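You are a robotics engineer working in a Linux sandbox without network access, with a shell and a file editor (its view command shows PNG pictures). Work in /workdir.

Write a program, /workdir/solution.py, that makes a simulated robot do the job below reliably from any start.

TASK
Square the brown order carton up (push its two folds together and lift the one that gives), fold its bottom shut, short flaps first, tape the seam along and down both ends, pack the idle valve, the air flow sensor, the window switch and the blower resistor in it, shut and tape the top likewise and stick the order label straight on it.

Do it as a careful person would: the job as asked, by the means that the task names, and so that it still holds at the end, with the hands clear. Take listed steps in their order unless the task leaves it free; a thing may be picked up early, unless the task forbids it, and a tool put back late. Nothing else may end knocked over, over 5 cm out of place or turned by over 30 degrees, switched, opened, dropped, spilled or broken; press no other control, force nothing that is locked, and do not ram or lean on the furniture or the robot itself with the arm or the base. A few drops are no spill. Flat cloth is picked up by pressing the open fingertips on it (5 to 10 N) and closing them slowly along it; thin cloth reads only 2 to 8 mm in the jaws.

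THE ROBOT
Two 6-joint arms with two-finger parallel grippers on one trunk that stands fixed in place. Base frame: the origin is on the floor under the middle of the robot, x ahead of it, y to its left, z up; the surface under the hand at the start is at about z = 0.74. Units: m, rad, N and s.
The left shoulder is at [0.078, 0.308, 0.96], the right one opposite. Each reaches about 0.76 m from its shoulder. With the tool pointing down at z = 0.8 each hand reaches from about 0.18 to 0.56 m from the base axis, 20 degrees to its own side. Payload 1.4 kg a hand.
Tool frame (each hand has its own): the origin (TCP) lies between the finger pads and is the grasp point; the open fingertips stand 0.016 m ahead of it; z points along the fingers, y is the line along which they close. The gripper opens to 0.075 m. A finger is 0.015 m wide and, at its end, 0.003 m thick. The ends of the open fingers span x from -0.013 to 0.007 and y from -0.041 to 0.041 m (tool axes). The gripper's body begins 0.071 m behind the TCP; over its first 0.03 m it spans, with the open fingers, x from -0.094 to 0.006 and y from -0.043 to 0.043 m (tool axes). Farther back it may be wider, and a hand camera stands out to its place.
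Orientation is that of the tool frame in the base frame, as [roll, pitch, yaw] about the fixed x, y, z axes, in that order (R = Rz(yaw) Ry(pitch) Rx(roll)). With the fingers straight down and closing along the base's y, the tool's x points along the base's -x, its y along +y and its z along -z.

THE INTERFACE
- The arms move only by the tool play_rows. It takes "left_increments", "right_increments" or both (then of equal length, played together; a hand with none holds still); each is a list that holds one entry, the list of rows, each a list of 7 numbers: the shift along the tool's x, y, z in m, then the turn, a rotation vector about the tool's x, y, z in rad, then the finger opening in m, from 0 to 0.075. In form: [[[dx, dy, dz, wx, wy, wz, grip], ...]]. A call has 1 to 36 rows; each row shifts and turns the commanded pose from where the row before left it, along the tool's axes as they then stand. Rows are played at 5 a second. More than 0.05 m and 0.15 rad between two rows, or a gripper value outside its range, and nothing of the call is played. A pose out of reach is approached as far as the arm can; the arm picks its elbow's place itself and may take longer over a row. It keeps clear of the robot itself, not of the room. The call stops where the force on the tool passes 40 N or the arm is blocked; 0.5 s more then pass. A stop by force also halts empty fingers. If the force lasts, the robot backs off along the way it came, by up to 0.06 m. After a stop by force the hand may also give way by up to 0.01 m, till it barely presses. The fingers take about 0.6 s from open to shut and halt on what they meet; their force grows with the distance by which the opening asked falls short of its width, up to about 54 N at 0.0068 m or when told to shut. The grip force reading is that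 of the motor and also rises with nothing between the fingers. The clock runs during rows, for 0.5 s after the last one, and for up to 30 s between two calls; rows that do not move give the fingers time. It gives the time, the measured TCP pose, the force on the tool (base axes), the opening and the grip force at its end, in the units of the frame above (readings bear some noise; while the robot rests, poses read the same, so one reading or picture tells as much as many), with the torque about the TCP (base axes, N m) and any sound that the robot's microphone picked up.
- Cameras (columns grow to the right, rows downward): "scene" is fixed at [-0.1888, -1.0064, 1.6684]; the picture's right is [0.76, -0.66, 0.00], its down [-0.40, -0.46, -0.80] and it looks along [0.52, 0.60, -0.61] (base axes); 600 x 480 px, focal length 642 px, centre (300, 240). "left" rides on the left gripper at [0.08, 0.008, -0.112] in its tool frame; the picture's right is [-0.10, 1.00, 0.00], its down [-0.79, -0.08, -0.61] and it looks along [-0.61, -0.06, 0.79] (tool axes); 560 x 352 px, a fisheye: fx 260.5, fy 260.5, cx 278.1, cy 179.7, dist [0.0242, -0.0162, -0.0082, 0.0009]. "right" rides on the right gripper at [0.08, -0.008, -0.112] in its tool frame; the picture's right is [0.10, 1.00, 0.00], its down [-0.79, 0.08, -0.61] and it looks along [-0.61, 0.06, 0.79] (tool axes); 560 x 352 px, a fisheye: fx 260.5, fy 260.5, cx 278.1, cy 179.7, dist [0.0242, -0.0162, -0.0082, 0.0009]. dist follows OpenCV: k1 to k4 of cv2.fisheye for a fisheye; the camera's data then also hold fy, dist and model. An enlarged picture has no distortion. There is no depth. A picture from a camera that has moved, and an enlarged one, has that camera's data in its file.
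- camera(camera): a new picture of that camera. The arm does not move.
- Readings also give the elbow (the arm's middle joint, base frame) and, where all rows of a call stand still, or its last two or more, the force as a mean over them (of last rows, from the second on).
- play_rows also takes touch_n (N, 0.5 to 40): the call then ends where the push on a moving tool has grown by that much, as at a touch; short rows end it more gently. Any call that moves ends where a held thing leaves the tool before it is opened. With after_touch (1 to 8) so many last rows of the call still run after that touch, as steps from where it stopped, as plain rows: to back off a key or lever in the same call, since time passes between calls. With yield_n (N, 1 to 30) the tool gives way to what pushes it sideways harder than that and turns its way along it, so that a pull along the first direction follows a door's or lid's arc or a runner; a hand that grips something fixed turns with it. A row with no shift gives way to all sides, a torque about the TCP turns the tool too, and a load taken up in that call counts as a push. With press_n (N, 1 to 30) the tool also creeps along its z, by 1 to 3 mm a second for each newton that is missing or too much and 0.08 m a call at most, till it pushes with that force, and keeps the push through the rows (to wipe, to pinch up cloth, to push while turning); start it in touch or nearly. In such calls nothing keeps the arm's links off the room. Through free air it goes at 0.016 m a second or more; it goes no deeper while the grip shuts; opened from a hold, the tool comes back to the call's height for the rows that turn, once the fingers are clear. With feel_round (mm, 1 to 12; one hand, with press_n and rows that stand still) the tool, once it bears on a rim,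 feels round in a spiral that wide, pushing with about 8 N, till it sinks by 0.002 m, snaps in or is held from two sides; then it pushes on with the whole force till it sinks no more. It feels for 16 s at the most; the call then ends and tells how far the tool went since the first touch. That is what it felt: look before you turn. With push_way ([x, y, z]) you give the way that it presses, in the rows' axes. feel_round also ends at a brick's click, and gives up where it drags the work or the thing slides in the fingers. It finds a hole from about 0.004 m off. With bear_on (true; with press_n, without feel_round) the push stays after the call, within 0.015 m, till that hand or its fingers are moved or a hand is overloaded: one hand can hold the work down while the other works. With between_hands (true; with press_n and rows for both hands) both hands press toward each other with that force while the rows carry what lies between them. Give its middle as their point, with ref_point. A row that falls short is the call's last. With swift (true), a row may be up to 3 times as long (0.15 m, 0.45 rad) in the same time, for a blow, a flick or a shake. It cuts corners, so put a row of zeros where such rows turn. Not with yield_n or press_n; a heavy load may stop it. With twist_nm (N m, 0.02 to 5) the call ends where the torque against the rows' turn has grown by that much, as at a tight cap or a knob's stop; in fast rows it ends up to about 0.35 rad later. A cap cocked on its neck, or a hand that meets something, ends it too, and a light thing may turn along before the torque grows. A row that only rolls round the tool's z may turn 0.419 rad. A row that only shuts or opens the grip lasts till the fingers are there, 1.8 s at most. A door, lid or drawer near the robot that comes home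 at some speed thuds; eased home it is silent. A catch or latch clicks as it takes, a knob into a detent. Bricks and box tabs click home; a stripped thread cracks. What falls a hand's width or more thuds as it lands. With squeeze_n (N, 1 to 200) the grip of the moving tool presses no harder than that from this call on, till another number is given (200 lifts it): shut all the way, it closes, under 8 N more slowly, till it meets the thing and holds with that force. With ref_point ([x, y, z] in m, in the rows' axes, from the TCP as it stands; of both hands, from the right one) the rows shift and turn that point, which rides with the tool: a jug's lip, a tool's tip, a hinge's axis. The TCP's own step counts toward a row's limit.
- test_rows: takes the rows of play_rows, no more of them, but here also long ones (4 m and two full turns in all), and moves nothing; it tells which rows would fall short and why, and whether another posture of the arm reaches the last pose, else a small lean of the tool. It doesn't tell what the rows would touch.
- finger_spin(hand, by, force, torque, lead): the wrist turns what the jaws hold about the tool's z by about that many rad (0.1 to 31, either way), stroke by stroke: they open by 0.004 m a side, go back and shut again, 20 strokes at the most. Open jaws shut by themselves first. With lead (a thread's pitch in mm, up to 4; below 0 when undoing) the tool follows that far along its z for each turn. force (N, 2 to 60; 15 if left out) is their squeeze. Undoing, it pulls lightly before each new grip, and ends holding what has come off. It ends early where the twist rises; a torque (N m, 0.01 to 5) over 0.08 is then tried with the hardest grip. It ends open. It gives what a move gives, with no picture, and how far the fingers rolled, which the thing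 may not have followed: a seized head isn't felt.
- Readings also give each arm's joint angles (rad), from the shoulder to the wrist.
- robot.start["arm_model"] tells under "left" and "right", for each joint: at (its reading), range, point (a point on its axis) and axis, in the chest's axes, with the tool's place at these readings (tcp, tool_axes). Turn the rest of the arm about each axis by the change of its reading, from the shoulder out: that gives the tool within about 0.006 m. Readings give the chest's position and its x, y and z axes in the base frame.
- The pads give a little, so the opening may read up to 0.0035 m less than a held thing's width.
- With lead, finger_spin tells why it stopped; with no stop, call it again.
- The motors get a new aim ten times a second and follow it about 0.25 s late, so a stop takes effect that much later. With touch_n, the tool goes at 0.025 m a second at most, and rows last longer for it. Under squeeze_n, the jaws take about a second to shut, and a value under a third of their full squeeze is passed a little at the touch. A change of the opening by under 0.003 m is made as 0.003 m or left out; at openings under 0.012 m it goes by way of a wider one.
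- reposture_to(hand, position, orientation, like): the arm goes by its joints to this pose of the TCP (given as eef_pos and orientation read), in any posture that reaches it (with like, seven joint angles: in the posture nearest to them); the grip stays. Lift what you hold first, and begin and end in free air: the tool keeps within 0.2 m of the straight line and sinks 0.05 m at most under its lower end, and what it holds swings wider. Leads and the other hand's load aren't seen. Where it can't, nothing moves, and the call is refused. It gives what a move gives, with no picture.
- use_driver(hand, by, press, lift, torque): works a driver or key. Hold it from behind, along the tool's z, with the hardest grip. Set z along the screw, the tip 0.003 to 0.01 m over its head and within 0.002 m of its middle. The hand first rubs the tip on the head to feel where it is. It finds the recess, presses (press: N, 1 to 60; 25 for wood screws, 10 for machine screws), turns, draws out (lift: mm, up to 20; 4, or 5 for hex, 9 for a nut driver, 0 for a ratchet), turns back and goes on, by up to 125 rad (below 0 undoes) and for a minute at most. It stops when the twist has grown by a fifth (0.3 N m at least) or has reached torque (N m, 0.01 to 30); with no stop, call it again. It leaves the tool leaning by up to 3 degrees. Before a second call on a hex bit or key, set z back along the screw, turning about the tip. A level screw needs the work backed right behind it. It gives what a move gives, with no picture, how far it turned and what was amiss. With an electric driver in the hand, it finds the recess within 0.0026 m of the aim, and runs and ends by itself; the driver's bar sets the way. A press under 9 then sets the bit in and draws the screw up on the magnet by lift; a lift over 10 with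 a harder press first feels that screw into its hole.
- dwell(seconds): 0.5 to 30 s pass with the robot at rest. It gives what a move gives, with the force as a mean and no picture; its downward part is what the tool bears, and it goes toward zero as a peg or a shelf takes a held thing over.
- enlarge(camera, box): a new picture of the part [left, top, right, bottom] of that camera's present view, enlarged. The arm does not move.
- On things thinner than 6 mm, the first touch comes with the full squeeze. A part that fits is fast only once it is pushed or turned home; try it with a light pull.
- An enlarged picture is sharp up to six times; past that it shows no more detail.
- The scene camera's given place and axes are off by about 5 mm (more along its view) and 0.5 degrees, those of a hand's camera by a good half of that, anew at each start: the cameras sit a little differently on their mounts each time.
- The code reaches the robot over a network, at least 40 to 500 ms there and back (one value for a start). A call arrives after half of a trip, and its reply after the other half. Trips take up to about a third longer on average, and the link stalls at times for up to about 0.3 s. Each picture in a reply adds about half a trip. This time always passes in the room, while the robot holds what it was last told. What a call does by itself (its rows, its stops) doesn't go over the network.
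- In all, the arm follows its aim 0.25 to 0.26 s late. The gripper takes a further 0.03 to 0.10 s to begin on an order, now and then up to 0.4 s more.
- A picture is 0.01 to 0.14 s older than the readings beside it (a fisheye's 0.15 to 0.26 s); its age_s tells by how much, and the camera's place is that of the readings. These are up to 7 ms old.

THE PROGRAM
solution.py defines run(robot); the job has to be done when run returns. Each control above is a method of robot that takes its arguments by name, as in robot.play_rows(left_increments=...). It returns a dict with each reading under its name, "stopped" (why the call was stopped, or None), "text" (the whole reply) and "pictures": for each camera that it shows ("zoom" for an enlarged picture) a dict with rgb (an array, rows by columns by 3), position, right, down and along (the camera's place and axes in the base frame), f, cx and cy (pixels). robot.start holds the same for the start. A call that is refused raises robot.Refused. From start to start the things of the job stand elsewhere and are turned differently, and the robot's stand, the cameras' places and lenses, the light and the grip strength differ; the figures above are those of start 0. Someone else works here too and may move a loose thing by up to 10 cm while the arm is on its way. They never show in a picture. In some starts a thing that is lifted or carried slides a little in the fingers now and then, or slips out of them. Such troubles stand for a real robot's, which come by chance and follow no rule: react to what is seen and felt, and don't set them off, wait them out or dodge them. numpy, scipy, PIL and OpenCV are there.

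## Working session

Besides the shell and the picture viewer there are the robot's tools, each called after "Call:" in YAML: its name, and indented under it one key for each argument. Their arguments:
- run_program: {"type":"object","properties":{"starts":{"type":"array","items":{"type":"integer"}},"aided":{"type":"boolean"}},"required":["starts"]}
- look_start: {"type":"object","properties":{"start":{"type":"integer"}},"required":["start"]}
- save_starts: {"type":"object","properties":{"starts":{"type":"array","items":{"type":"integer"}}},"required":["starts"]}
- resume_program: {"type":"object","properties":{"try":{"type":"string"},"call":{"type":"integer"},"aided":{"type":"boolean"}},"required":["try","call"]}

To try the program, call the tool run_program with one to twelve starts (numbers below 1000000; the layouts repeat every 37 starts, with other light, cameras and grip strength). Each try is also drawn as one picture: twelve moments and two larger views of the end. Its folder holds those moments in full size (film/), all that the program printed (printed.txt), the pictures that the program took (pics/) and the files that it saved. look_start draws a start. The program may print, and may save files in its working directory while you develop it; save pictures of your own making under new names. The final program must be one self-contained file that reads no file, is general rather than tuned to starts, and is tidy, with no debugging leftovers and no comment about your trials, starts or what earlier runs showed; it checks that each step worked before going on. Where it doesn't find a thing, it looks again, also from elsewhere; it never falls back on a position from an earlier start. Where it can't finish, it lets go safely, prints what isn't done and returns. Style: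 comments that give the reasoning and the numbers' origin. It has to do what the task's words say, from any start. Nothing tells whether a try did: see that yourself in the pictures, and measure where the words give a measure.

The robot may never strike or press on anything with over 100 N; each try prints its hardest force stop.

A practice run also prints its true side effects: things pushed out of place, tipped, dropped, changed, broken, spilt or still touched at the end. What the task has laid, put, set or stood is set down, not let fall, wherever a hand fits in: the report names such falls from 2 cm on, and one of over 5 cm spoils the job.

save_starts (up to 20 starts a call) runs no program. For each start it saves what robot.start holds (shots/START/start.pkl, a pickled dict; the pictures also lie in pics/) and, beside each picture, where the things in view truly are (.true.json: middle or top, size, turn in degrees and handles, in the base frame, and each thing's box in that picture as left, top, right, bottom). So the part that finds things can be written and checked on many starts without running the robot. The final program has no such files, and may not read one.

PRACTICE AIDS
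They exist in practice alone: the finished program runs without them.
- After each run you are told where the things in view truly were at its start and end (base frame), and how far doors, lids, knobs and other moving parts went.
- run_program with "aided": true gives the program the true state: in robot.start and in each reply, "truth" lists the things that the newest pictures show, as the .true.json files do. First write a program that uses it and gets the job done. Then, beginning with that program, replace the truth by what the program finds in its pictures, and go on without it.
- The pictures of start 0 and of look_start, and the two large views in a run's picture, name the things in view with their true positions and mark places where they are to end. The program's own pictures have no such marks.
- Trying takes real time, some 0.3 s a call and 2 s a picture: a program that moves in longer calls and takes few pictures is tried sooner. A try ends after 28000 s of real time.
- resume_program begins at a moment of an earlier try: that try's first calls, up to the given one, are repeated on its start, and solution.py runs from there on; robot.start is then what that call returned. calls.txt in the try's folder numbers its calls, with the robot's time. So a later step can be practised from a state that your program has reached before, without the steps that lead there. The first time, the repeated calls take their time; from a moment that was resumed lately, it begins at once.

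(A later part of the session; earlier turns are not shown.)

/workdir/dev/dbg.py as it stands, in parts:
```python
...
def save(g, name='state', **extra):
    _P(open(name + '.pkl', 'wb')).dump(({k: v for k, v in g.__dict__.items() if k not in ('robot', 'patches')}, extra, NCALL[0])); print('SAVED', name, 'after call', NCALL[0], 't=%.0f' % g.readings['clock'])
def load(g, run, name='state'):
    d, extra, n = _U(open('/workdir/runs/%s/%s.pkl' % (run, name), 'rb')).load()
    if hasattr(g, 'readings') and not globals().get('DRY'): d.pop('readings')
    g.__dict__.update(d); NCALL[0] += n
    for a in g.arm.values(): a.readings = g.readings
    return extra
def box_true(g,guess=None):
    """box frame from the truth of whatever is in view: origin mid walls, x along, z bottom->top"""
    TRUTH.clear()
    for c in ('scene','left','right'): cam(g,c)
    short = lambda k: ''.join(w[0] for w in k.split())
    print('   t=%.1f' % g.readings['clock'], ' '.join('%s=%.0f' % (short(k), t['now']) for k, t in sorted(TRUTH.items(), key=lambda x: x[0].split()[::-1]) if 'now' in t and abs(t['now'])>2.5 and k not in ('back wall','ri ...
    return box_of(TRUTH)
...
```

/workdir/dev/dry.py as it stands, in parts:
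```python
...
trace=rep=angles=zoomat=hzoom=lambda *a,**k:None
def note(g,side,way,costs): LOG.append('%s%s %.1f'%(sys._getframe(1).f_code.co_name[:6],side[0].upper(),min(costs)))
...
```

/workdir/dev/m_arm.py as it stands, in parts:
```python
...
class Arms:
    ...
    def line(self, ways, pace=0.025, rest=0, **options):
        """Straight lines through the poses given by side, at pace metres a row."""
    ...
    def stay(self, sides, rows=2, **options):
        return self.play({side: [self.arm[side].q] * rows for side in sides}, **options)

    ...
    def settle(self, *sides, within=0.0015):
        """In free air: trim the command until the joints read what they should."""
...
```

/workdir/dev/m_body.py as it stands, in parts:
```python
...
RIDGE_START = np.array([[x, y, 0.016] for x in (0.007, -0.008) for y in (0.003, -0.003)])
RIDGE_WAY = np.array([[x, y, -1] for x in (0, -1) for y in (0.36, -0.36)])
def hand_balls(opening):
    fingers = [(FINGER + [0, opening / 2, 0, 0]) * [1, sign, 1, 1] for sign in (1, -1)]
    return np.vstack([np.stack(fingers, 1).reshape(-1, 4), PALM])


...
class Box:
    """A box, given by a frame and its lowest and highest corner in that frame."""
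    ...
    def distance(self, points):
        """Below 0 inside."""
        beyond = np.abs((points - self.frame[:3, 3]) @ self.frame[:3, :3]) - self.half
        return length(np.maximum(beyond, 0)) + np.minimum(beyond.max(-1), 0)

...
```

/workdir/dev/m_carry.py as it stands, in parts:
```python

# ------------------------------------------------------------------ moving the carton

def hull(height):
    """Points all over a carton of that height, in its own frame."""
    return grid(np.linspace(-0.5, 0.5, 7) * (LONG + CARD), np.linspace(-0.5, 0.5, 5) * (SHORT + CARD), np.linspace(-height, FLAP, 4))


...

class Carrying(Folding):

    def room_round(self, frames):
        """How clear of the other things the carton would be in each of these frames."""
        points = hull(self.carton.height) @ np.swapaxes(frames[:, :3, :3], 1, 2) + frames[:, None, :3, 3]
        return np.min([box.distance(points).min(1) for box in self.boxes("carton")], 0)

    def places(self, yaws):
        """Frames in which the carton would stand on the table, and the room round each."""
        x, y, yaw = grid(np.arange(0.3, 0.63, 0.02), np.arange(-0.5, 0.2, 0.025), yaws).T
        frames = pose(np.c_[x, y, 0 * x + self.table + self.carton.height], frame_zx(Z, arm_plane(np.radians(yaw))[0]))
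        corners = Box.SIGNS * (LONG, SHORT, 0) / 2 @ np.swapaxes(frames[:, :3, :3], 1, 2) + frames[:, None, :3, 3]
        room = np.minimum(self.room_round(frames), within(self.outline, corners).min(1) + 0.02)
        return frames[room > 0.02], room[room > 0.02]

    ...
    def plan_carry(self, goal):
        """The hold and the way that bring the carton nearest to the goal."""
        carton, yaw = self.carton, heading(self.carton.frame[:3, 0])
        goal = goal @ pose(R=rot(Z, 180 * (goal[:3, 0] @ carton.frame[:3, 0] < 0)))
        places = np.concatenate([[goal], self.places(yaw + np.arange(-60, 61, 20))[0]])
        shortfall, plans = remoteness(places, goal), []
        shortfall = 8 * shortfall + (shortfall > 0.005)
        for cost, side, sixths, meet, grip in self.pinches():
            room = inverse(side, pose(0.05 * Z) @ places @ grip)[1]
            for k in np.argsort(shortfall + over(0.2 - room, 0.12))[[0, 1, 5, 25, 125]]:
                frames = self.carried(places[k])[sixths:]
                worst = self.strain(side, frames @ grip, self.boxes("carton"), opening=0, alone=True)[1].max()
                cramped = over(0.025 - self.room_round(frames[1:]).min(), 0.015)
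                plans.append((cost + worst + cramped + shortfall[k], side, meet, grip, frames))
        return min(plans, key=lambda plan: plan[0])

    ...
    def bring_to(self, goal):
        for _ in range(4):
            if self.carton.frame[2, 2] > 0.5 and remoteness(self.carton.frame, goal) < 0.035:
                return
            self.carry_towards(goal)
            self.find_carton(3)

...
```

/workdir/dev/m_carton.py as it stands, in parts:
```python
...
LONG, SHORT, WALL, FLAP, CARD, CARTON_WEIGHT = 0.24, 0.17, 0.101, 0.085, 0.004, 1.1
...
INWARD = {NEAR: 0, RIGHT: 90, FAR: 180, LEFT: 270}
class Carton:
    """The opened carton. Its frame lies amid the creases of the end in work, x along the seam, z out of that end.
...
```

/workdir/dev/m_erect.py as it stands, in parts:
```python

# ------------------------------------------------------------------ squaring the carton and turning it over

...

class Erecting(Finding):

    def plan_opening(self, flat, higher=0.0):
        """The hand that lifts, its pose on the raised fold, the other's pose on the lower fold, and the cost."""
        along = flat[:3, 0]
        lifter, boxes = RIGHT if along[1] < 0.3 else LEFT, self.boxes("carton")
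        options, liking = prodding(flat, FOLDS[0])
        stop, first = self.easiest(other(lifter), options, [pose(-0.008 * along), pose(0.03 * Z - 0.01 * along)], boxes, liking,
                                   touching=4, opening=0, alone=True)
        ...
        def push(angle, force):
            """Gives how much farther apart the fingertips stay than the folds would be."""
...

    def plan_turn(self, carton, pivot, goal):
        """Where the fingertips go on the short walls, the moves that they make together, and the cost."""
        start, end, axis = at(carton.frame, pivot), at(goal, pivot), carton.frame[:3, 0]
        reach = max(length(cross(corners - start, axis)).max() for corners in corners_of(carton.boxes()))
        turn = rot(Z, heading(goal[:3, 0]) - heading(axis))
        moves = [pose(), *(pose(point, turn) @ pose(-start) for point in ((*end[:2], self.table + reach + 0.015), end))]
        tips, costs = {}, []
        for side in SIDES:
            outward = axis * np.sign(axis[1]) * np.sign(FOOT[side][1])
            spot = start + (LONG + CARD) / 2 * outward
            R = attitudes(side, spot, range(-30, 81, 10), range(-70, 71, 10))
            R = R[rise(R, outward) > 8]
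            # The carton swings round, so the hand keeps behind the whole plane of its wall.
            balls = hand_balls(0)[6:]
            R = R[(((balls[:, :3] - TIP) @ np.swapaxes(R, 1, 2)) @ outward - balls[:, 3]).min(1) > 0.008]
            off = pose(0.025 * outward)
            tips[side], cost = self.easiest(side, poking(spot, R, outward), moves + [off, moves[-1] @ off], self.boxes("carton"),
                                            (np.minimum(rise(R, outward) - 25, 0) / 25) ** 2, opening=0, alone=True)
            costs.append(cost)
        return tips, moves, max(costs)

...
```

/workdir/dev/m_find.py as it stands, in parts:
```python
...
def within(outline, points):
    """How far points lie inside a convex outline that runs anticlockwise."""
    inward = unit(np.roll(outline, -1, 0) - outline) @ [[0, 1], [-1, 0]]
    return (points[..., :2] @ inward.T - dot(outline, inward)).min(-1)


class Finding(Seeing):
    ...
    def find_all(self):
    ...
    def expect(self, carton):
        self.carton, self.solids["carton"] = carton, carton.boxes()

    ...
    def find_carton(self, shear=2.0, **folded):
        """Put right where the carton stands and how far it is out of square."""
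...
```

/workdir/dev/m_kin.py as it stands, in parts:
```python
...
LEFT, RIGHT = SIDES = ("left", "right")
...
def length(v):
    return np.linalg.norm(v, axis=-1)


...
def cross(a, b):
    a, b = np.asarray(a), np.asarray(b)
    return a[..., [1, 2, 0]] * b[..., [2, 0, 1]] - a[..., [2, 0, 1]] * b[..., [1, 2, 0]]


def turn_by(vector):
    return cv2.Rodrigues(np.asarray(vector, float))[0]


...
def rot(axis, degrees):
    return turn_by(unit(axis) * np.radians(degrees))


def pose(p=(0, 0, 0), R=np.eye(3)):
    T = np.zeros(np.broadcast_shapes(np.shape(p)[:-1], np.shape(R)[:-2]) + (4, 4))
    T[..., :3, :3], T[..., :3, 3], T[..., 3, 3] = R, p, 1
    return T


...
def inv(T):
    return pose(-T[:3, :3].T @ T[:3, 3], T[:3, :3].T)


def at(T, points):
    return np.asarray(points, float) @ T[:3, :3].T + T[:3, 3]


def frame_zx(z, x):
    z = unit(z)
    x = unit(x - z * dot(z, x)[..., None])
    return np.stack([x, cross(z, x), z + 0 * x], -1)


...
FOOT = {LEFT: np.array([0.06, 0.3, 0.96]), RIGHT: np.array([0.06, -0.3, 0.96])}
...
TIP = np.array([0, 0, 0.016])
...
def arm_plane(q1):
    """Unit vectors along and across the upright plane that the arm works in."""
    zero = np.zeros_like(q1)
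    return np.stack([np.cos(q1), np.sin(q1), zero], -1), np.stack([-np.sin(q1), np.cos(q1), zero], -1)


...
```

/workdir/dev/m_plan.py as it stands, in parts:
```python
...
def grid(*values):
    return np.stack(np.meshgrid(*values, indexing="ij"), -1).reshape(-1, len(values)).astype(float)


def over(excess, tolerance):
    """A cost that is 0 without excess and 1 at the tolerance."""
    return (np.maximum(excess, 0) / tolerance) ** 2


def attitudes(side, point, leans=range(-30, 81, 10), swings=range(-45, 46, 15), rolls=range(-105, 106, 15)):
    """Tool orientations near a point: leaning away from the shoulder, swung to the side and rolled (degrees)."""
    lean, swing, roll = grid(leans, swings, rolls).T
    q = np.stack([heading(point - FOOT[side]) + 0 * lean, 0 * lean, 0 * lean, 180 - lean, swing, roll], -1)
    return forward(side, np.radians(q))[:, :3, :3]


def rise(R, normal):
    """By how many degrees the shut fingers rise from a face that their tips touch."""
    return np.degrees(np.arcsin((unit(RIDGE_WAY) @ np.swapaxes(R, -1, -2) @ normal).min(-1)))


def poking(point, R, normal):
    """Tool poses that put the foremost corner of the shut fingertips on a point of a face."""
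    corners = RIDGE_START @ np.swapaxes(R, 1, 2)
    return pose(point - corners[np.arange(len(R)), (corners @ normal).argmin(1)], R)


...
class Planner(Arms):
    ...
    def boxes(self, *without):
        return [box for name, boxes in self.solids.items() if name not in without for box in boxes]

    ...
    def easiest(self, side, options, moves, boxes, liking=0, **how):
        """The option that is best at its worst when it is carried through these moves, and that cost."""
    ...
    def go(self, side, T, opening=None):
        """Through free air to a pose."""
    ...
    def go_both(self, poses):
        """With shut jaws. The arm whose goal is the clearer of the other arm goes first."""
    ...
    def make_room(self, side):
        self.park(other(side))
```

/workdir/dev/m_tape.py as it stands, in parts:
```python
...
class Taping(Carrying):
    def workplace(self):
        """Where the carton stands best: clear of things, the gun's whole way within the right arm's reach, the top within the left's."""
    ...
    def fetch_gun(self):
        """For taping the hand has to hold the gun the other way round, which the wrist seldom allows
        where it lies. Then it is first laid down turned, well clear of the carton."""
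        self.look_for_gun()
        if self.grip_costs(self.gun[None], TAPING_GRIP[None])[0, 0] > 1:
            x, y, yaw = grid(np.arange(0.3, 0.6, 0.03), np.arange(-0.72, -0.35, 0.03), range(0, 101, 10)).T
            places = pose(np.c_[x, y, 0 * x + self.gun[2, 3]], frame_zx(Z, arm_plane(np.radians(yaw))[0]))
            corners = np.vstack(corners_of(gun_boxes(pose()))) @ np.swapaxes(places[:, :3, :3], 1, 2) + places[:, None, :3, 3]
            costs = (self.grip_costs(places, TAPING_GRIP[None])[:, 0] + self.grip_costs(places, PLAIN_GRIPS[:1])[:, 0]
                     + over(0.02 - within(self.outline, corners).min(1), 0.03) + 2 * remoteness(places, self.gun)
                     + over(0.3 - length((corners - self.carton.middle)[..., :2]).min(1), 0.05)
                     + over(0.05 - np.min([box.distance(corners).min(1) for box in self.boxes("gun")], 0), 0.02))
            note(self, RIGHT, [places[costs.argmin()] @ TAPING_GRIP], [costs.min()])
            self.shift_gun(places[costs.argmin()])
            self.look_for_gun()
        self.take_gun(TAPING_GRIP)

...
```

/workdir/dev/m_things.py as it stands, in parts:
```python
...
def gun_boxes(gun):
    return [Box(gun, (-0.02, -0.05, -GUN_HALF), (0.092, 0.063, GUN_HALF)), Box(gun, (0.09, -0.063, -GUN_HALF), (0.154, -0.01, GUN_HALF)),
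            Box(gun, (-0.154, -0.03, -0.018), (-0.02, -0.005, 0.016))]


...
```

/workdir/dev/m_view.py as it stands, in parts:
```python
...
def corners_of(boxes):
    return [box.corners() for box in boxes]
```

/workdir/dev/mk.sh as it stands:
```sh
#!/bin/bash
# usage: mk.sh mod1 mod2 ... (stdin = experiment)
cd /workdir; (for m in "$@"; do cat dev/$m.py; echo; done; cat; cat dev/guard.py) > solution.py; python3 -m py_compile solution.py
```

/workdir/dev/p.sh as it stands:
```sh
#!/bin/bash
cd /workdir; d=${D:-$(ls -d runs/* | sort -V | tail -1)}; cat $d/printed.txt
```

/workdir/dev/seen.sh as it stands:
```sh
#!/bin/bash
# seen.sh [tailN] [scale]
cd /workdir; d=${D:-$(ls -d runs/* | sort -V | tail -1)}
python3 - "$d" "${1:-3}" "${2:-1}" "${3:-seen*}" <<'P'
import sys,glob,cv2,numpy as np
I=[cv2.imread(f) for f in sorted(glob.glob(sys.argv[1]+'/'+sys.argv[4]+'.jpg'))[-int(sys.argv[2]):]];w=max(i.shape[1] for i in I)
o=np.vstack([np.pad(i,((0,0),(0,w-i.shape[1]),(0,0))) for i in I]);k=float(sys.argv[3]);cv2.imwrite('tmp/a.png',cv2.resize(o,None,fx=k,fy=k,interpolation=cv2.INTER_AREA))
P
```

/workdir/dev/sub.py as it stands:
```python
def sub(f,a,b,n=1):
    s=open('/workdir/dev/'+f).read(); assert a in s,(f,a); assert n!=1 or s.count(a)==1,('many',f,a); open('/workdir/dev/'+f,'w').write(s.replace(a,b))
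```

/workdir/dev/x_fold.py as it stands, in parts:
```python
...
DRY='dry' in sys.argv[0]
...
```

```bash
cd /workdir && python3 - <<'E'
exec(open('/workdir/dev/sub.py').read())
s=open('/workdir/dev/m_erect.py').read()
s=s[:s.index('    def plan_turn')].rstrip()+'\n'
s=s.replace('squaring the carton and turning it over','squaring the carton up').replace('class Erecting(Finding)','class Erecting(Shoving)')
open('/workdir/dev/m_erect.py','w').write(s)
s=open('/workdir/dev/m_carry.py').read()
a=s.index('def hull'); b=s.index('class Carrying'); c=s.index('    def room_round'); d=s.index('    def places')
s=s[:a]+s[b:c]+s[d:]
s=s.replace('''        frames = pose(np.c_[x, y, 0 * x + self.table + self.carton.height], frame_zx(Z, arm_plane(np.radians(yaw))[0]))
        corners = Box.SIGNS * (LONG, SHORT, 0) / 2 @ np.swapaxes(frames[:, :3, :3], 1, 2) + frames[:, None, :3, 3]
        room = np.minimum(self.room_round(frames), within(self.outline, corners).min(1) + 0.02)
''','''        room = self.room_round(frames, hull(self.carton.height))
''').replace('''        x, y, yaw = grid(np.arange(0.3, 0.63, 0.02), np.arange(-0.5, 0.2, 0.025), yaws).T
''','''        frames = all_standing(np.arange(0.3, 0.63, 0.02), np.arange(-0.5, 0.2, 0.025), yaws, self.table + self.carton.height)
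''').replace('self.room_round(frames[1:]).min()','self.room_round(frames[1:], hull(carton.height), 1).min()').replace('moving the carton','carrying and turning the carton')
s+='''
    def plan_turn(self, frame, pivot, goal):
        """Where the fingertips go on the short walls, the moves that they make together, and the cost."""
        start, end, axis = at(frame, pivot), at(goal, pivot), frame[:3, 0]
        reach = np.hypot(SHORT / 2 + CARD + abs(pivot[1]), self.carton.height + pivot[2])
        moves = [pose(), pose((*end[:2], self.table + reach + 0.015) - start), pose(end - start)]
        tips, costs = {}, []
        for side in SIDES:
            outward = axis * np.sign(axis[1] * FOOT[side][1])
            spot = start + (LONG / 2 + CARD) * outward
            R = attitudes(side, spot, range(-30, 81, 10), range(-70, 71, 10))
            R = R[rise(R, outward) > 8]
            # The carton swings round, so the hand keeps behind the whole plane of its wall.
            balls = hand_balls(0)[6:]
            R = R[(((balls[:, :3] - TIP) @ np.swapaxes(R, 1, 2)) @ outward - balls[:, 3]).min(1) > 0.008]
            off = pose(0.025 * outward)
            tips[side], cost = self.easiest(side, poking(spot, R, outward), moves + [off, moves[-1] @ off], self.boxes("carton"),
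                                            over(25 - rise(R, outward), 25), opening=0, alone=True)
            costs.append(cost)
        return tips, moves, max(costs)

    def quarter_turn(self, pivot, goal):
        """Two fingertips take the carton by its short walls, off its balance, and lift: it swings round under them."""
        carton, axis = self.carton, self.carton.frame[:3, 0]
        tips, moves, cost = self.plan_turn(carton.frame, pivot, goal)
        outward = {side: axis * np.sign(axis[1] * FOOT[side][1]) for side in SIDES}
        note(self, RIGHT, [tips[RIGHT]], [cost])
        self.go_both({side: pose(0.025 * outward[side]) @ tips[side] for side in SIDES})
        self.settle(*SIDES)
        self.line(tips, pace=0.005)
        self.stay(SIDES, 4, push={side: -5 * outward[side] for side in SIDES})
        for arm in self.arm.values():
            arm.weight, arm.weight_at = CARTON_WEIGHT / 2, TIP
        self.line({side: moves[1] @ tips[side] for side in SIDES}, pace=0.006, rest=5)
        trace(self, LEFT, 'up'); trace(self, RIGHT, 'up'); TRACE and box_true(self)
        self.line({side: moves[2] @ tips[side] for side in SIDES}, pace=0.006)
        for arm in self.arm.values():
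            arm.weight = 0
        self.stay(SIDES, 4, push=dict.fromkeys(SIDES, 0 * Z))
        self.line({side: pose(0.025 * outward[side]) @ moves[2] @ tips[side] for side in SIDES}, pace=0.012)
        self.expect(Carton(goal, carton.height, carton.shear, carton.folded))

    def onto_side(self, frame):
        """The pivot, level with the balance of the carton, that lays it on a long wall in its place, and how it then lies."""
        height = self.carton.height
        return (0, -0.06, -0.064), frame @ pose((0, height / 2, SHORT / 2 + CARD - height), rot(X, -90))

    def turn_upright(self):
        """The taped bottom makes the carton stiff enough to be held between two fingertips. First it is shoved
        round until its ends face the two hands."""
        for _ in range(4):
            frame = self.carton.frame
            if self.plan_turn(frame, *self.onto_side(frame))[2] < 0.3 and self.room_round(frame[None], hull(self.carton.height))[0] > 0.04:
                break
            places, room = self.places(range(-95, -69, 5))
            places = places[np.argsort(over(0.08 - room, 0.04) + 8 * remoteness(places, frame))[:60:5]]
            costs = [self.plan_turn(place, *self.onto_side(place))[2] + 0.02 * k for k, place in enumerate(places)]
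            self.carton.frame = self.shove(frame, (LONG / 2 + CARD, SHORT / 2 + CARD, self.carton.height), places[np.argmin(costs)])
            self.find_carton(0.5)
        save(self, 'shoved')
        self.quarter_turn(*self.onto_side(self.carton.frame))
        self.find_carton(0.5)
        height = self.carton.height
        self.quarter_turn((0, 0, 0.012 - WALL), self.carton.frame @ pose((0, SHORT / 2 + CARD / 2, -height / 2), rot(X, -90)))
        self.expect(Carton(self.carton.frame @ pose(-WALL * Z, rot(X, 180)), WALL + CARD / 2, -self.carton.shear))
        self.find_carton(0.5)
'''
open('/workdir/dev/m_carry.py','w').write(s)
open('/workdir/dev/m_shove.py','w').write('''
# ------------------------------------------------------------------ shoving the carton over the table

GYRATION = 0.135                              # about how far from its middle the carton bears on the table


def all_standing(xs, ys, yaws, z):
    x, y, yaw = grid(xs, ys, yaws).T
    return pose(np.c_[x, y, 0 * x + z], frame_zx(Z, arm_plane(np.radians(yaw))[0]))


def at_each(frames, points):
    return points @ np.swapaxes(frames[:, :3, :3], 1, 2) + frames[:, None, :3, 3]


def hull(height, top=FLAP, half=(LONG / 2 + CARD, SHORT / 2 + CARD)):
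    """Points all over a carton, in its own frame."""
    return grid(np.linspace(-1, 1, 7) * half[0], np.linspace(-1, 1, 5) * half[1], np.linspace(-height, top, 4))


def remoteness(frames, goal):
    """About how far the corners of cartons lie from the goal's. Half a turn changes nothing."""
    return length(frames[..., :2, 3] - goal[:2, 3]) + 0.15 * np.arccos(np.abs(frames[..., :3, 0] @ goal[:3, 0]).clip(0, 1))


class Shoving(Finding):

    def room_round(self, frames, points, overhang=0.02):
        """How clear of the other things and of the table's edge these points would be in each frame."""
        points = at_each(frames, points)
        return np.min([box.distance(points) for box in self.boxes("carton")] + [within(self.outline, points) + overhang], (0, 2))

    def plan_shove(self, side, edge, inward, depth, moves):
        """The pose in which the shut fingers reach that deep past a point of an upper edge, and its cost."""
        R = attitudes(side, edge, range(-30, 61, 10), range(-60, 61, 15), range(-100, 101, 25))
        R = R[(rise(R, -inward) > -35) & (rise(R, Z) > 15)]
        tips, ridges = (ends @ np.swapaxes(R, 1, 2) for ends in (RIDGE_START, RIDGE_WAY))
        lowest = tips[..., 2].min(1, keepdims=True)
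        under = np.concatenate([tips, tips + ridges * ((lowest + depth - tips[..., 2]) / ridges[..., 2]).clip(0)[..., None]], 1)
        foremost = under[np.arange(len(R)), (under @ inward).argmax(1)]
        options = pose(edge - np.c_[foremost[:, :2], lowest + depth], R)
        return self.easiest(side, options, [pose(-0.018 * inward), *moves], self.boxes("carton"), over(10 - rise(R, -inward), 45),
                            touching=4, opening=0, alone=True)

    def shove(self, frame, size, goal):
        """One push with a fingertip towards the goal, chosen with a second one in mind. frame lies amid the top;
        size is half the length, half the width and the height. Gives the frame that should result."""
        half, depth, pushes = np.array([*size[:2], 0]), min(size[2], 0.03), []
        for turn, aside in product(INWARD.values(), np.linspace(-0.8, 0.8, 5)):
            inward, along = rot(Z, turn).T[:2]
            spot = (aside * along - inward) * half
            # With dry friction it slides along the push and turns by the push's leverage.
            step = pose(0.005 * inward, turn_by(0.005 * cross(spot, inward) / GYRATION ** 2))
            where = at(frame, spot), frame[:3, :3] @ inward, depth
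            cost, side = min((self.plan_shove(side, *where, [])[1], side) for side in SIDES)
            pushes += [(cost, side, where, np.array([np.linalg.matrix_power(step, k) for k in range(0, count, 2)])) for count in range(3, 20, 2)]
        ease, steps = np.array([push[0] for push in pushes]) / 100, np.array([push[3][-1] for push in pushes])
        first = remoteness(frame @ steps, goal)
        second = (remoteness((frame @ steps)[:, None] @ steps, goal) + ease + 0.015).min(1)
        points = hull(size[2], 0, half)
        wanted = min(0.03, self.room_round(frame[None], points, 0.05)[0])
        costs = 0.25 * first + np.minimum(first, second) + over(wanted - self.room_round(frame @ steps, points, 0.05), 0.08)
        plans = []
        for k in np.argsort(costs + ease)[:12]:
            _, side, where, way = pushes[k]
            moves = frame @ way @ inv(frame)
            T, cost = self.plan_shove(side, *where, moves[-1:])
            plans.append((costs[k] + cost / 100, side, where[1], T, moves, cost))
        _, side, inward, T, moves, cost = min(plans, key=lambda plan: plan[0])
        note(self, side, [T], [cost, 1000 + 1000 * remoteness(frame, goal), 1000 + 1000 * remoteness(moves[-1] @ frame, goal)])
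        off = pose(-0.018 * inward) @ T
        self.make_room(side)
        self.go(side, pose(0.03 * Z) @ off, 0)
        self.line({side: off}, pace=0.008, push={side: -Z * (depth == size[2])})
        self.line({side: list(moves @ T)}, pace=0.008)
        self.line({side: [moves[-1] @ off, pose(0.03 * Z) @ moves[-1] @ off]}, pace=0.012, push={side: 0 * Z})
        return moves[-1] @ frame
''')
open('/workdir/dev/mods','w').write('m_kin m_arm m_body m_plan m_view m_eyes m_carton m_things m_find m_shove m_erect m_fold m_carry m_tape dbg x_fold\n')
sub('m_tape.py','''            x, y, yaw = grid(np.arange(0.3, 0.6, 0.03), np.arange(-0.72, -0.35, 0.03), range(0, 101, 10)).T
            places = pose(np.c_[x, y, 0 * x + self.gun[2, 3]], frame_zx(Z, arm_plane(np.radians(yaw))[0]))
            corners = np.vstack(corners_of(gun_boxes(pose()))) @ np.swapaxes(places[:, :3, :3], 1, 2) + places[:, None, :3, 3]
''','''            places = all_standing(np.arange(0.3, 0.6, 0.03), np.arange(-0.72, -0.35, 0.03), range(0, 101, 10), self.gun[2, 3])
            corners = at_each(places, np.vstack(corners_of(gun_boxes(pose()))))
''')
E
cat > tmp/run.py <<'E'
def run(robot):
    global TRACE
    TRACE=not DRY
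    g=Taping(robot)
    try:
        if DRY:
            g.find_all(); flat=g.flat
            g.expect(Carton(flat @ pose((0, -WALL / 2, (SHORT + CARD) / 2), rot(X, 90)), WALL + FLAP)); g.expect(Carton(g.workplace(),WALL+FLAP,0,dict(near=90,far=90,left=90,right=90)))
        else: load(g,RUN,'taped')
        g.find_carton(); g.turn_upright(); save(g,'upright'); g.bring_to(g.workplace()); save(g,'placed')
    except Failed as e:
        if DRY: raise
        print('FAILED',e)
RUN='066_start1'
E
dev/mk.sh $(cat dev/mods) < tmp/run.py && OVER=1.5 timeout 550 python3 dev/dry.py 0 1 2 3 4 7 10 12 14 18 22 24 26 30 34 36 -v | cut -c1-230 | grep -v ':  => ok'
```

```text
0: workplR 2.8, shoveR 0.5, shoveL 0.0, shoveR 0.0, shoveL 0.0, [shoved], quarteR 0.0, quarteR 0.0, [upright], workplR 2.8, carry_R 0.1, [placed] => ok (sim 182 cpu 12)
1: workplR 0.7, shoveR 0.4, shoveL 0.0, [shoved], quarteR 0.1, quarteR 0.0, [upright], workplR 0.7, carry_R 0.0, [placed] => ok (sim 172 cpu 12)
2: workplR 0.6, shoveL 0.0, shoveR 0.1, shoveR 0.0, [shoved], quarteR 0.0, quarteR 0.0, [upright], workplR 1.6, carry_R 0.0, [placed] => ok (sim 196 cpu 13)
3: workplR 2.7, shoveL 0.0, shoveR 0.6, [shoved], quarteR 0.1, quarteR 0.0, [upright], workplR 3.4, carry_R 0.0, [placed] => ok (sim 188 cpu 10)
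4: workplR 8.4, shoveL 0.0, shoveR 0.5, [shoved], quarteR 0.2, quarteR 0.2, [upright], workplR 8.9, carry_R 0.0, [placed] => ok (sim 179 cpu 9)
7: workplR 6.2, shoveR 0.6, shoveR 0.0, shoveL 0.0, [shoved], quarteR 0.0, quarteR 0.0, [upright], workplR 6.2, carry_R 0.0, [placed] => ok (sim 177 cpu 11)
10: workplR 1.4, shoveL 0.0, shoveL 0.0, [shoved], quarteR 0.2, quarteR 0.1, [upright], workplR 1.4, carry_R 0.0, [placed] => ok (sim 146 cpu 9)
12: workplR 0.0, shoveL 0.0, [shoved], quarteR 0.1, quarteR 0.0, [upright], workplR 0.0, carry_L 0.2, [placed] => ok (sim 153 cpu 9)
14: workplR 1.8, shoveR 0.0, shoveL 0.0, shoveR 0.0, [shoved], quarteR 0.1, quarteR 0.1, [upright], workplR 2.5, carry_R 0.0, [placed] => ok (sim 189 cpu 12)
18: workplR 1.9, shoveL 0.2, shoveL 0.0, shoveR 0.0, [shoved], quarteR 0.1, quarteR 0.1, [upright], workplR 2.0, carry_R 0.0, [placed] => ok (sim 196 cpu 12)
22: workplR 0.0, shoveR 0.1, shoveL 0.0, [shoved], quarteR 0.0, quarteR 0.0, [upright], workplR 0.0, carry_R 0.0, [placed] => ok (sim 173 cpu 12)
24: workplR 1.8, shoveL 0.0, shoveR 0.0, shoveL 0.0, [shoved], quarteR 0.0, quarteR 0.0, [upright], workplR 1.7, carry_R 0.3, [placed] => ok (sim 170 cpu 12)
26: workplR 0.1, shoveR 0.0, shoveR 0.0, shoveL 0.0, [shoved], quarteR 0.0, quarteR 0.0, [upright], workplR 0.1, carry_R 0.3, [placed] => ok (sim 159 cpu 13)
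30: workplR 0.1, shoveL 0.0, shoveL 1.0, [shoved], quarteR 0.0, quarteR 0.0, [upright], workplR 0.0, carry_L 0.2, [placed] => ok (sim 165 cpu 11)
34: workplR 1.7, shoveL 0.5, shoveL 0.0, [shoved], quarteR 0.2, quarteR 0.2, [upright], workplR 2.0, carry_R 0.0, [placed] => ok (sim 151 cpu 10)
36: workplR 1.0, shoveL 0.0, shoveR 0.0, [shoved], quarteR 0.3, quarteR 0.2, [upright], workplR 1.5, [placed] => ok (sim 139 cpu 9)
```

Call:
resume_program:
  try: "066_start1"
  call: 263
  aided: true

```text
start 1: the program ran to its end; ended at 625 s after 57 calls; force stops 0; side effects: none; picture: runs/067_start1/film.png
truly, at the start (base frame, m): brown order carton middle [0.459, -0.215, 0.743], turned -92.0 degrees; idle valve middle [0.513, 0.012, 0.759], turned -91.0 degrees; brown order carton inside top [0.414, -0.214, 0.829], turned -92.0 degrees; air flow sensor middle [0.324, -0.033, 0.754], turned 9.0 degrees; window switch middle [0.33, 0.112, 0.756], turned 68.0 degrees; blower resistor middle [0.428, 0.127, 0.756], turned 120.0 degrees; order label middle [0.618, 0.024, 0.816], turned -92.0 degrees; brown order carton left bottom flap middle [0.37, -0.177, 0.749], turned to 0.0 degrees (shut 90.0, open 0.0); brown order carton front bottom flap middle [0.365, -0.212, 0.743], turned to 0.0 degrees (shut 90.0, open 0.0); brown order carton left wall middle [0.46, -0.18, 0.749], turned to 2.0 degrees (shut 90.0, open 0.0); brown order carton back bottom flap middle [0.359, -0.382, 0.752], turned to 0.0 degrees (shut 90.0, open 0.0); brown order carton back wall middle [0.452, -0.385, 0.752], turned to 178.0 degrees (shut 90.0, open 0.0); brown order carton right bottom flap middle [0.361, -0.417, 0.746], turned to -0.0 degrees (shut 90.0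, open 0.0); brown order carton left top flap middle [0.55, -0.184, 0.749], turned to 0.0 degrees (shut 90.0, open 0.0); brown order carton front top flap middle [0.553, -0.219, 0.743], turned to 0.0 degrees (shut 90.0, open 0.0); brown order carton right wall middle [0.451, -0.421, 0.746], turned to 2.0 degrees (shut 90.0, open 0.0)
truly, at the end (base frame, m): brown order carton middle [0.518, -0.118, 0.793], turned -42.0 degrees; idle valve middle [0.513, 0.012, 0.759], turned -91.0 degrees; brown order carton inside top [0.461, -0.183, 0.749], turned -42.0 degrees; air flow sensor middle [0.324, -0.033, 0.754], turned 9.0 degrees; window switch middle [0.33, 0.112, 0.756], turned 68.0 degrees; blower resistor middle [0.428, 0.127, 0.756], turned 120.0 degrees; order label middle [0.618, 0.024, 0.816], turned -92.0 degrees; brown order carton back top flap middle [0.406, -0.251, 0.887], turned to -0.5 degrees (shut 90.0, open 0.0); brown order carton right top flap middle [0.553, -0.265, 0.883], turned to -0.0 degrees (shut 90.0, open 0.0); brown order carton left top flap middle [0.372, -0.104, 0.883], turned to 1.1 degrees (shut 90.0, open 0.0); brown order carton back wall middle [0.406, -0.251, 0.793], turned to 91.5 degrees (shut 90.0, open 0.0); brown order carton front top flap middle [0.518, -0.118, 0.887], turned to 0.3 degrees (shut 90.0, open 0.0); brown order carton right wall middle [0.553, -0.266, 0.793], turned to 88.5 degrees (shut 90.0, open 0.0); brown order carton back bottom flap middle [0.435, -0.219, 0.743], turned to 90.2 degrees (shut 90.0, open 0.0); brown order carton left wall middle [0.371, -0.104, 0.793], turned to 88.5 degrees (shut 90.0, open 0.0); brown order carton right bottom flap middle [0.52, -0.238, 0.746], turned to 89.9 degrees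 (shut 90.0, open 0.0)
truly, parts that move: brown order carton left bottom flap turns from 90 (shut) to 0 (open) degrees: 0 at the start, 0 to 90.5 on the way, 90 at the end; brown order carton front bottom flap turns from 90 (shut) to 0 (open) degrees: 0 at the start, 0 to 90.3 on the way, 90.2 at the end; brown order carton left wall turns from 90 (shut) to 0 (open) degrees: 2 at the start, 2 to 88.5 on the way, 88.5 at the end; brown order carton back bottom flap turns from 90 (shut) to 0 (open) degrees: 0 at the start, 0 to 90.3 on the way, 90.2 at the end; brown order carton back wall turns from 90 (shut) to 0 (open) degrees: 178 at the start, 91.5 to 178 on the way, 91.5 at the end; brown order carton right bottom flap turns from 90 (shut) to 0 (open) degrees: -0 at the start, -0 to 90.2 on the way, 89.9 at the end; brown order carton left top flap turns from 90 (shut) to 0 (open) degrees: 0 at the start, 0 to 1.2 on the way, 1.1 at the end; brown order carton front top flap turns from 90 (shut) to 0 (open) degrees: 0 at the start, 0 to 0.3 on the way, 0.3 at the end
  box [ 0.47  -0.172  0.877] yaw -41.0 z [ 0.  0. -1.]
  seen [264] t=496 match 0.934 [ 0.47  -0.171  0.871] yaw -38.7 shear -4.9 moved [13. -4.] | true bbf=90 fbf=90 lbf=90 rbf=90 lw=88 [-1.  1. -6.] 2.3
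shove right[   0.43 1161.82 1092.66] [(39, -19, -45)]
  box [ 0.446 -0.202  0.877] yaw -54.7 z [ 0.05  0.02 -1.  ]
  seen [272] t=527 match 0.986 [ 0.438 -0.197  0.871] yaw -53.7 shear -4.1 moved [4. 9.] | true bbf=90 fbf=90 lbf=90 rbf=90 lw=88 [-8.  6. -6.] 1.0
SAVED shoved after call 272 t=527
quarter_turn right[0.16] [(-25, 59, 53)]
   l up err [ 2. -3.  2.] [-3.  3. -5.]
   r up err [-1.  1.  5.] [ 0. -3. -2.]
   t=556.8 bbf=90 fbf=90 lbf=90 rbf=90 lw=88  box [ 0.459 -0.195  0.884] yaw -53.6 z [-0.73 -0.53  0.43]
  box [ 0.482 -0.177  0.829] yaw -53.4 z [-0.8 -0.6 -0. ]
  seen [290] t=566 match 0.977 [ 0.479 -0.171  0.825] yaw -53.4 shear -2.6 moved [6. 0.] | true bbf=90 fbf=90 lbf=90 rbf=90 lw=88 [-3.  6. -5.] 0.1
quarter_turn right[0.14] [(-16, 49, 72)]
   l up err [ 4. -2.  5.] [-4.  5. -4.]
   r up err [-2.  2. -1.] [ 2. -4. -3.]
   t=581.8 bbf=90 fbf=90 lbf=90 rbf=90 lw=88  box [ 0.447 -0.203  0.84 ] yaw -53.7 z [0.09 0.05 0.99]
  box [ 0.453 -0.201  0.793] yaw -53.3 z [-0. -0.  1.]
  seen [307] t=592 match 0.988 [ 0.449 -0.195  0.788] yaw -52.2 shear 1.1 moved [5. 2.] | true bbf=90 fbf=90 lbf=90 rbf=90 lw=88 [-4.  6. -5.] 1.1
SAVED upright after call 307 t=592
workplace right[0.71] [(60, 59, -26)]
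carry_towards right[   0. 1000. 1000.] [(0, 0, 55), (0, 0, 45)]
   r pinch 0.0029 err [ 1.  0. -2.] [-0. -0.  3.]
   r over 0.0029 err [-1. -2. -1.] [-6. -1. -4.]
  box [ 0.463 -0.185  0.793] yaw -41.6 z [-0.01 -0.    1.  ]
  seen [320] t=625 match 0.966 [ 0.459 -0.175  0.788] yaw -41.8 shear 1.0 moved [-1.  0.] | true bbf=90 fbf=90 lbf=90 rbf=90 lw=88 [-4. 10. -5.] -0.2
SAVED placed after call 320 t=625
```

```bash
cd /workdir && dev/p.sh | head -12 | cut -c1-200; dev/seen.sh 4 .7
```

```text
  box [ 0.47  -0.172  0.877] yaw -41.0 z [ 0.  0. -1.]
  seen [264] t=496 match 0.934 [ 0.47  -0.171  0.871] yaw -38.7 shear -4.9 moved [13. -4.] | true bbf=90 fbf=90 lbf=90 rbf=90 lw=88 [-1.  1. -6.] 2.3
shove right[   0.43 1161.82 1092.66] [(39, -19, -45)]
  box [ 0.446 -0.202  0.877] yaw -54.7 z [ 0.05  0.02 -1.  ]
  seen [272] t=527 match 0.986 [ 0.438 -0.197  0.871] yaw -53.7 shear -4.1 moved [4. 9.] | true bbf=90 fbf=90 lbf=90 rbf=90 lw=88 [-8.  6. -6.] 1.0
SAVED shoved after call 272 t=527
quarter_turn right[0.16] [(-25, 59, 53)]
   l up err [ 2. -3.  2.] [-3.  3. -5.]
   r up err [-1.  1.  5.] [ 0. -3. -2.]
   t=556.8 bbf=90 fbf=90 lbf=90 rbf=90 lw=88  box [ 0.459 -0.195  0.884] yaw -53.6 z [-0.73 -0.53  0.43]
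  box [ 0.482 -0.177  0.829] yaw -53.4 z [-0.8 -0.6 -0. ]
  seen [290] t=566 match 0.977 [ 0.479 -0.171  0.825] yaw -53.4 shear -2.6 moved [6. 0.] | true bbf=90 fbf=90 lbf=90 rbf=90 lw=88 [-3.  6. -5.] 0.1
```

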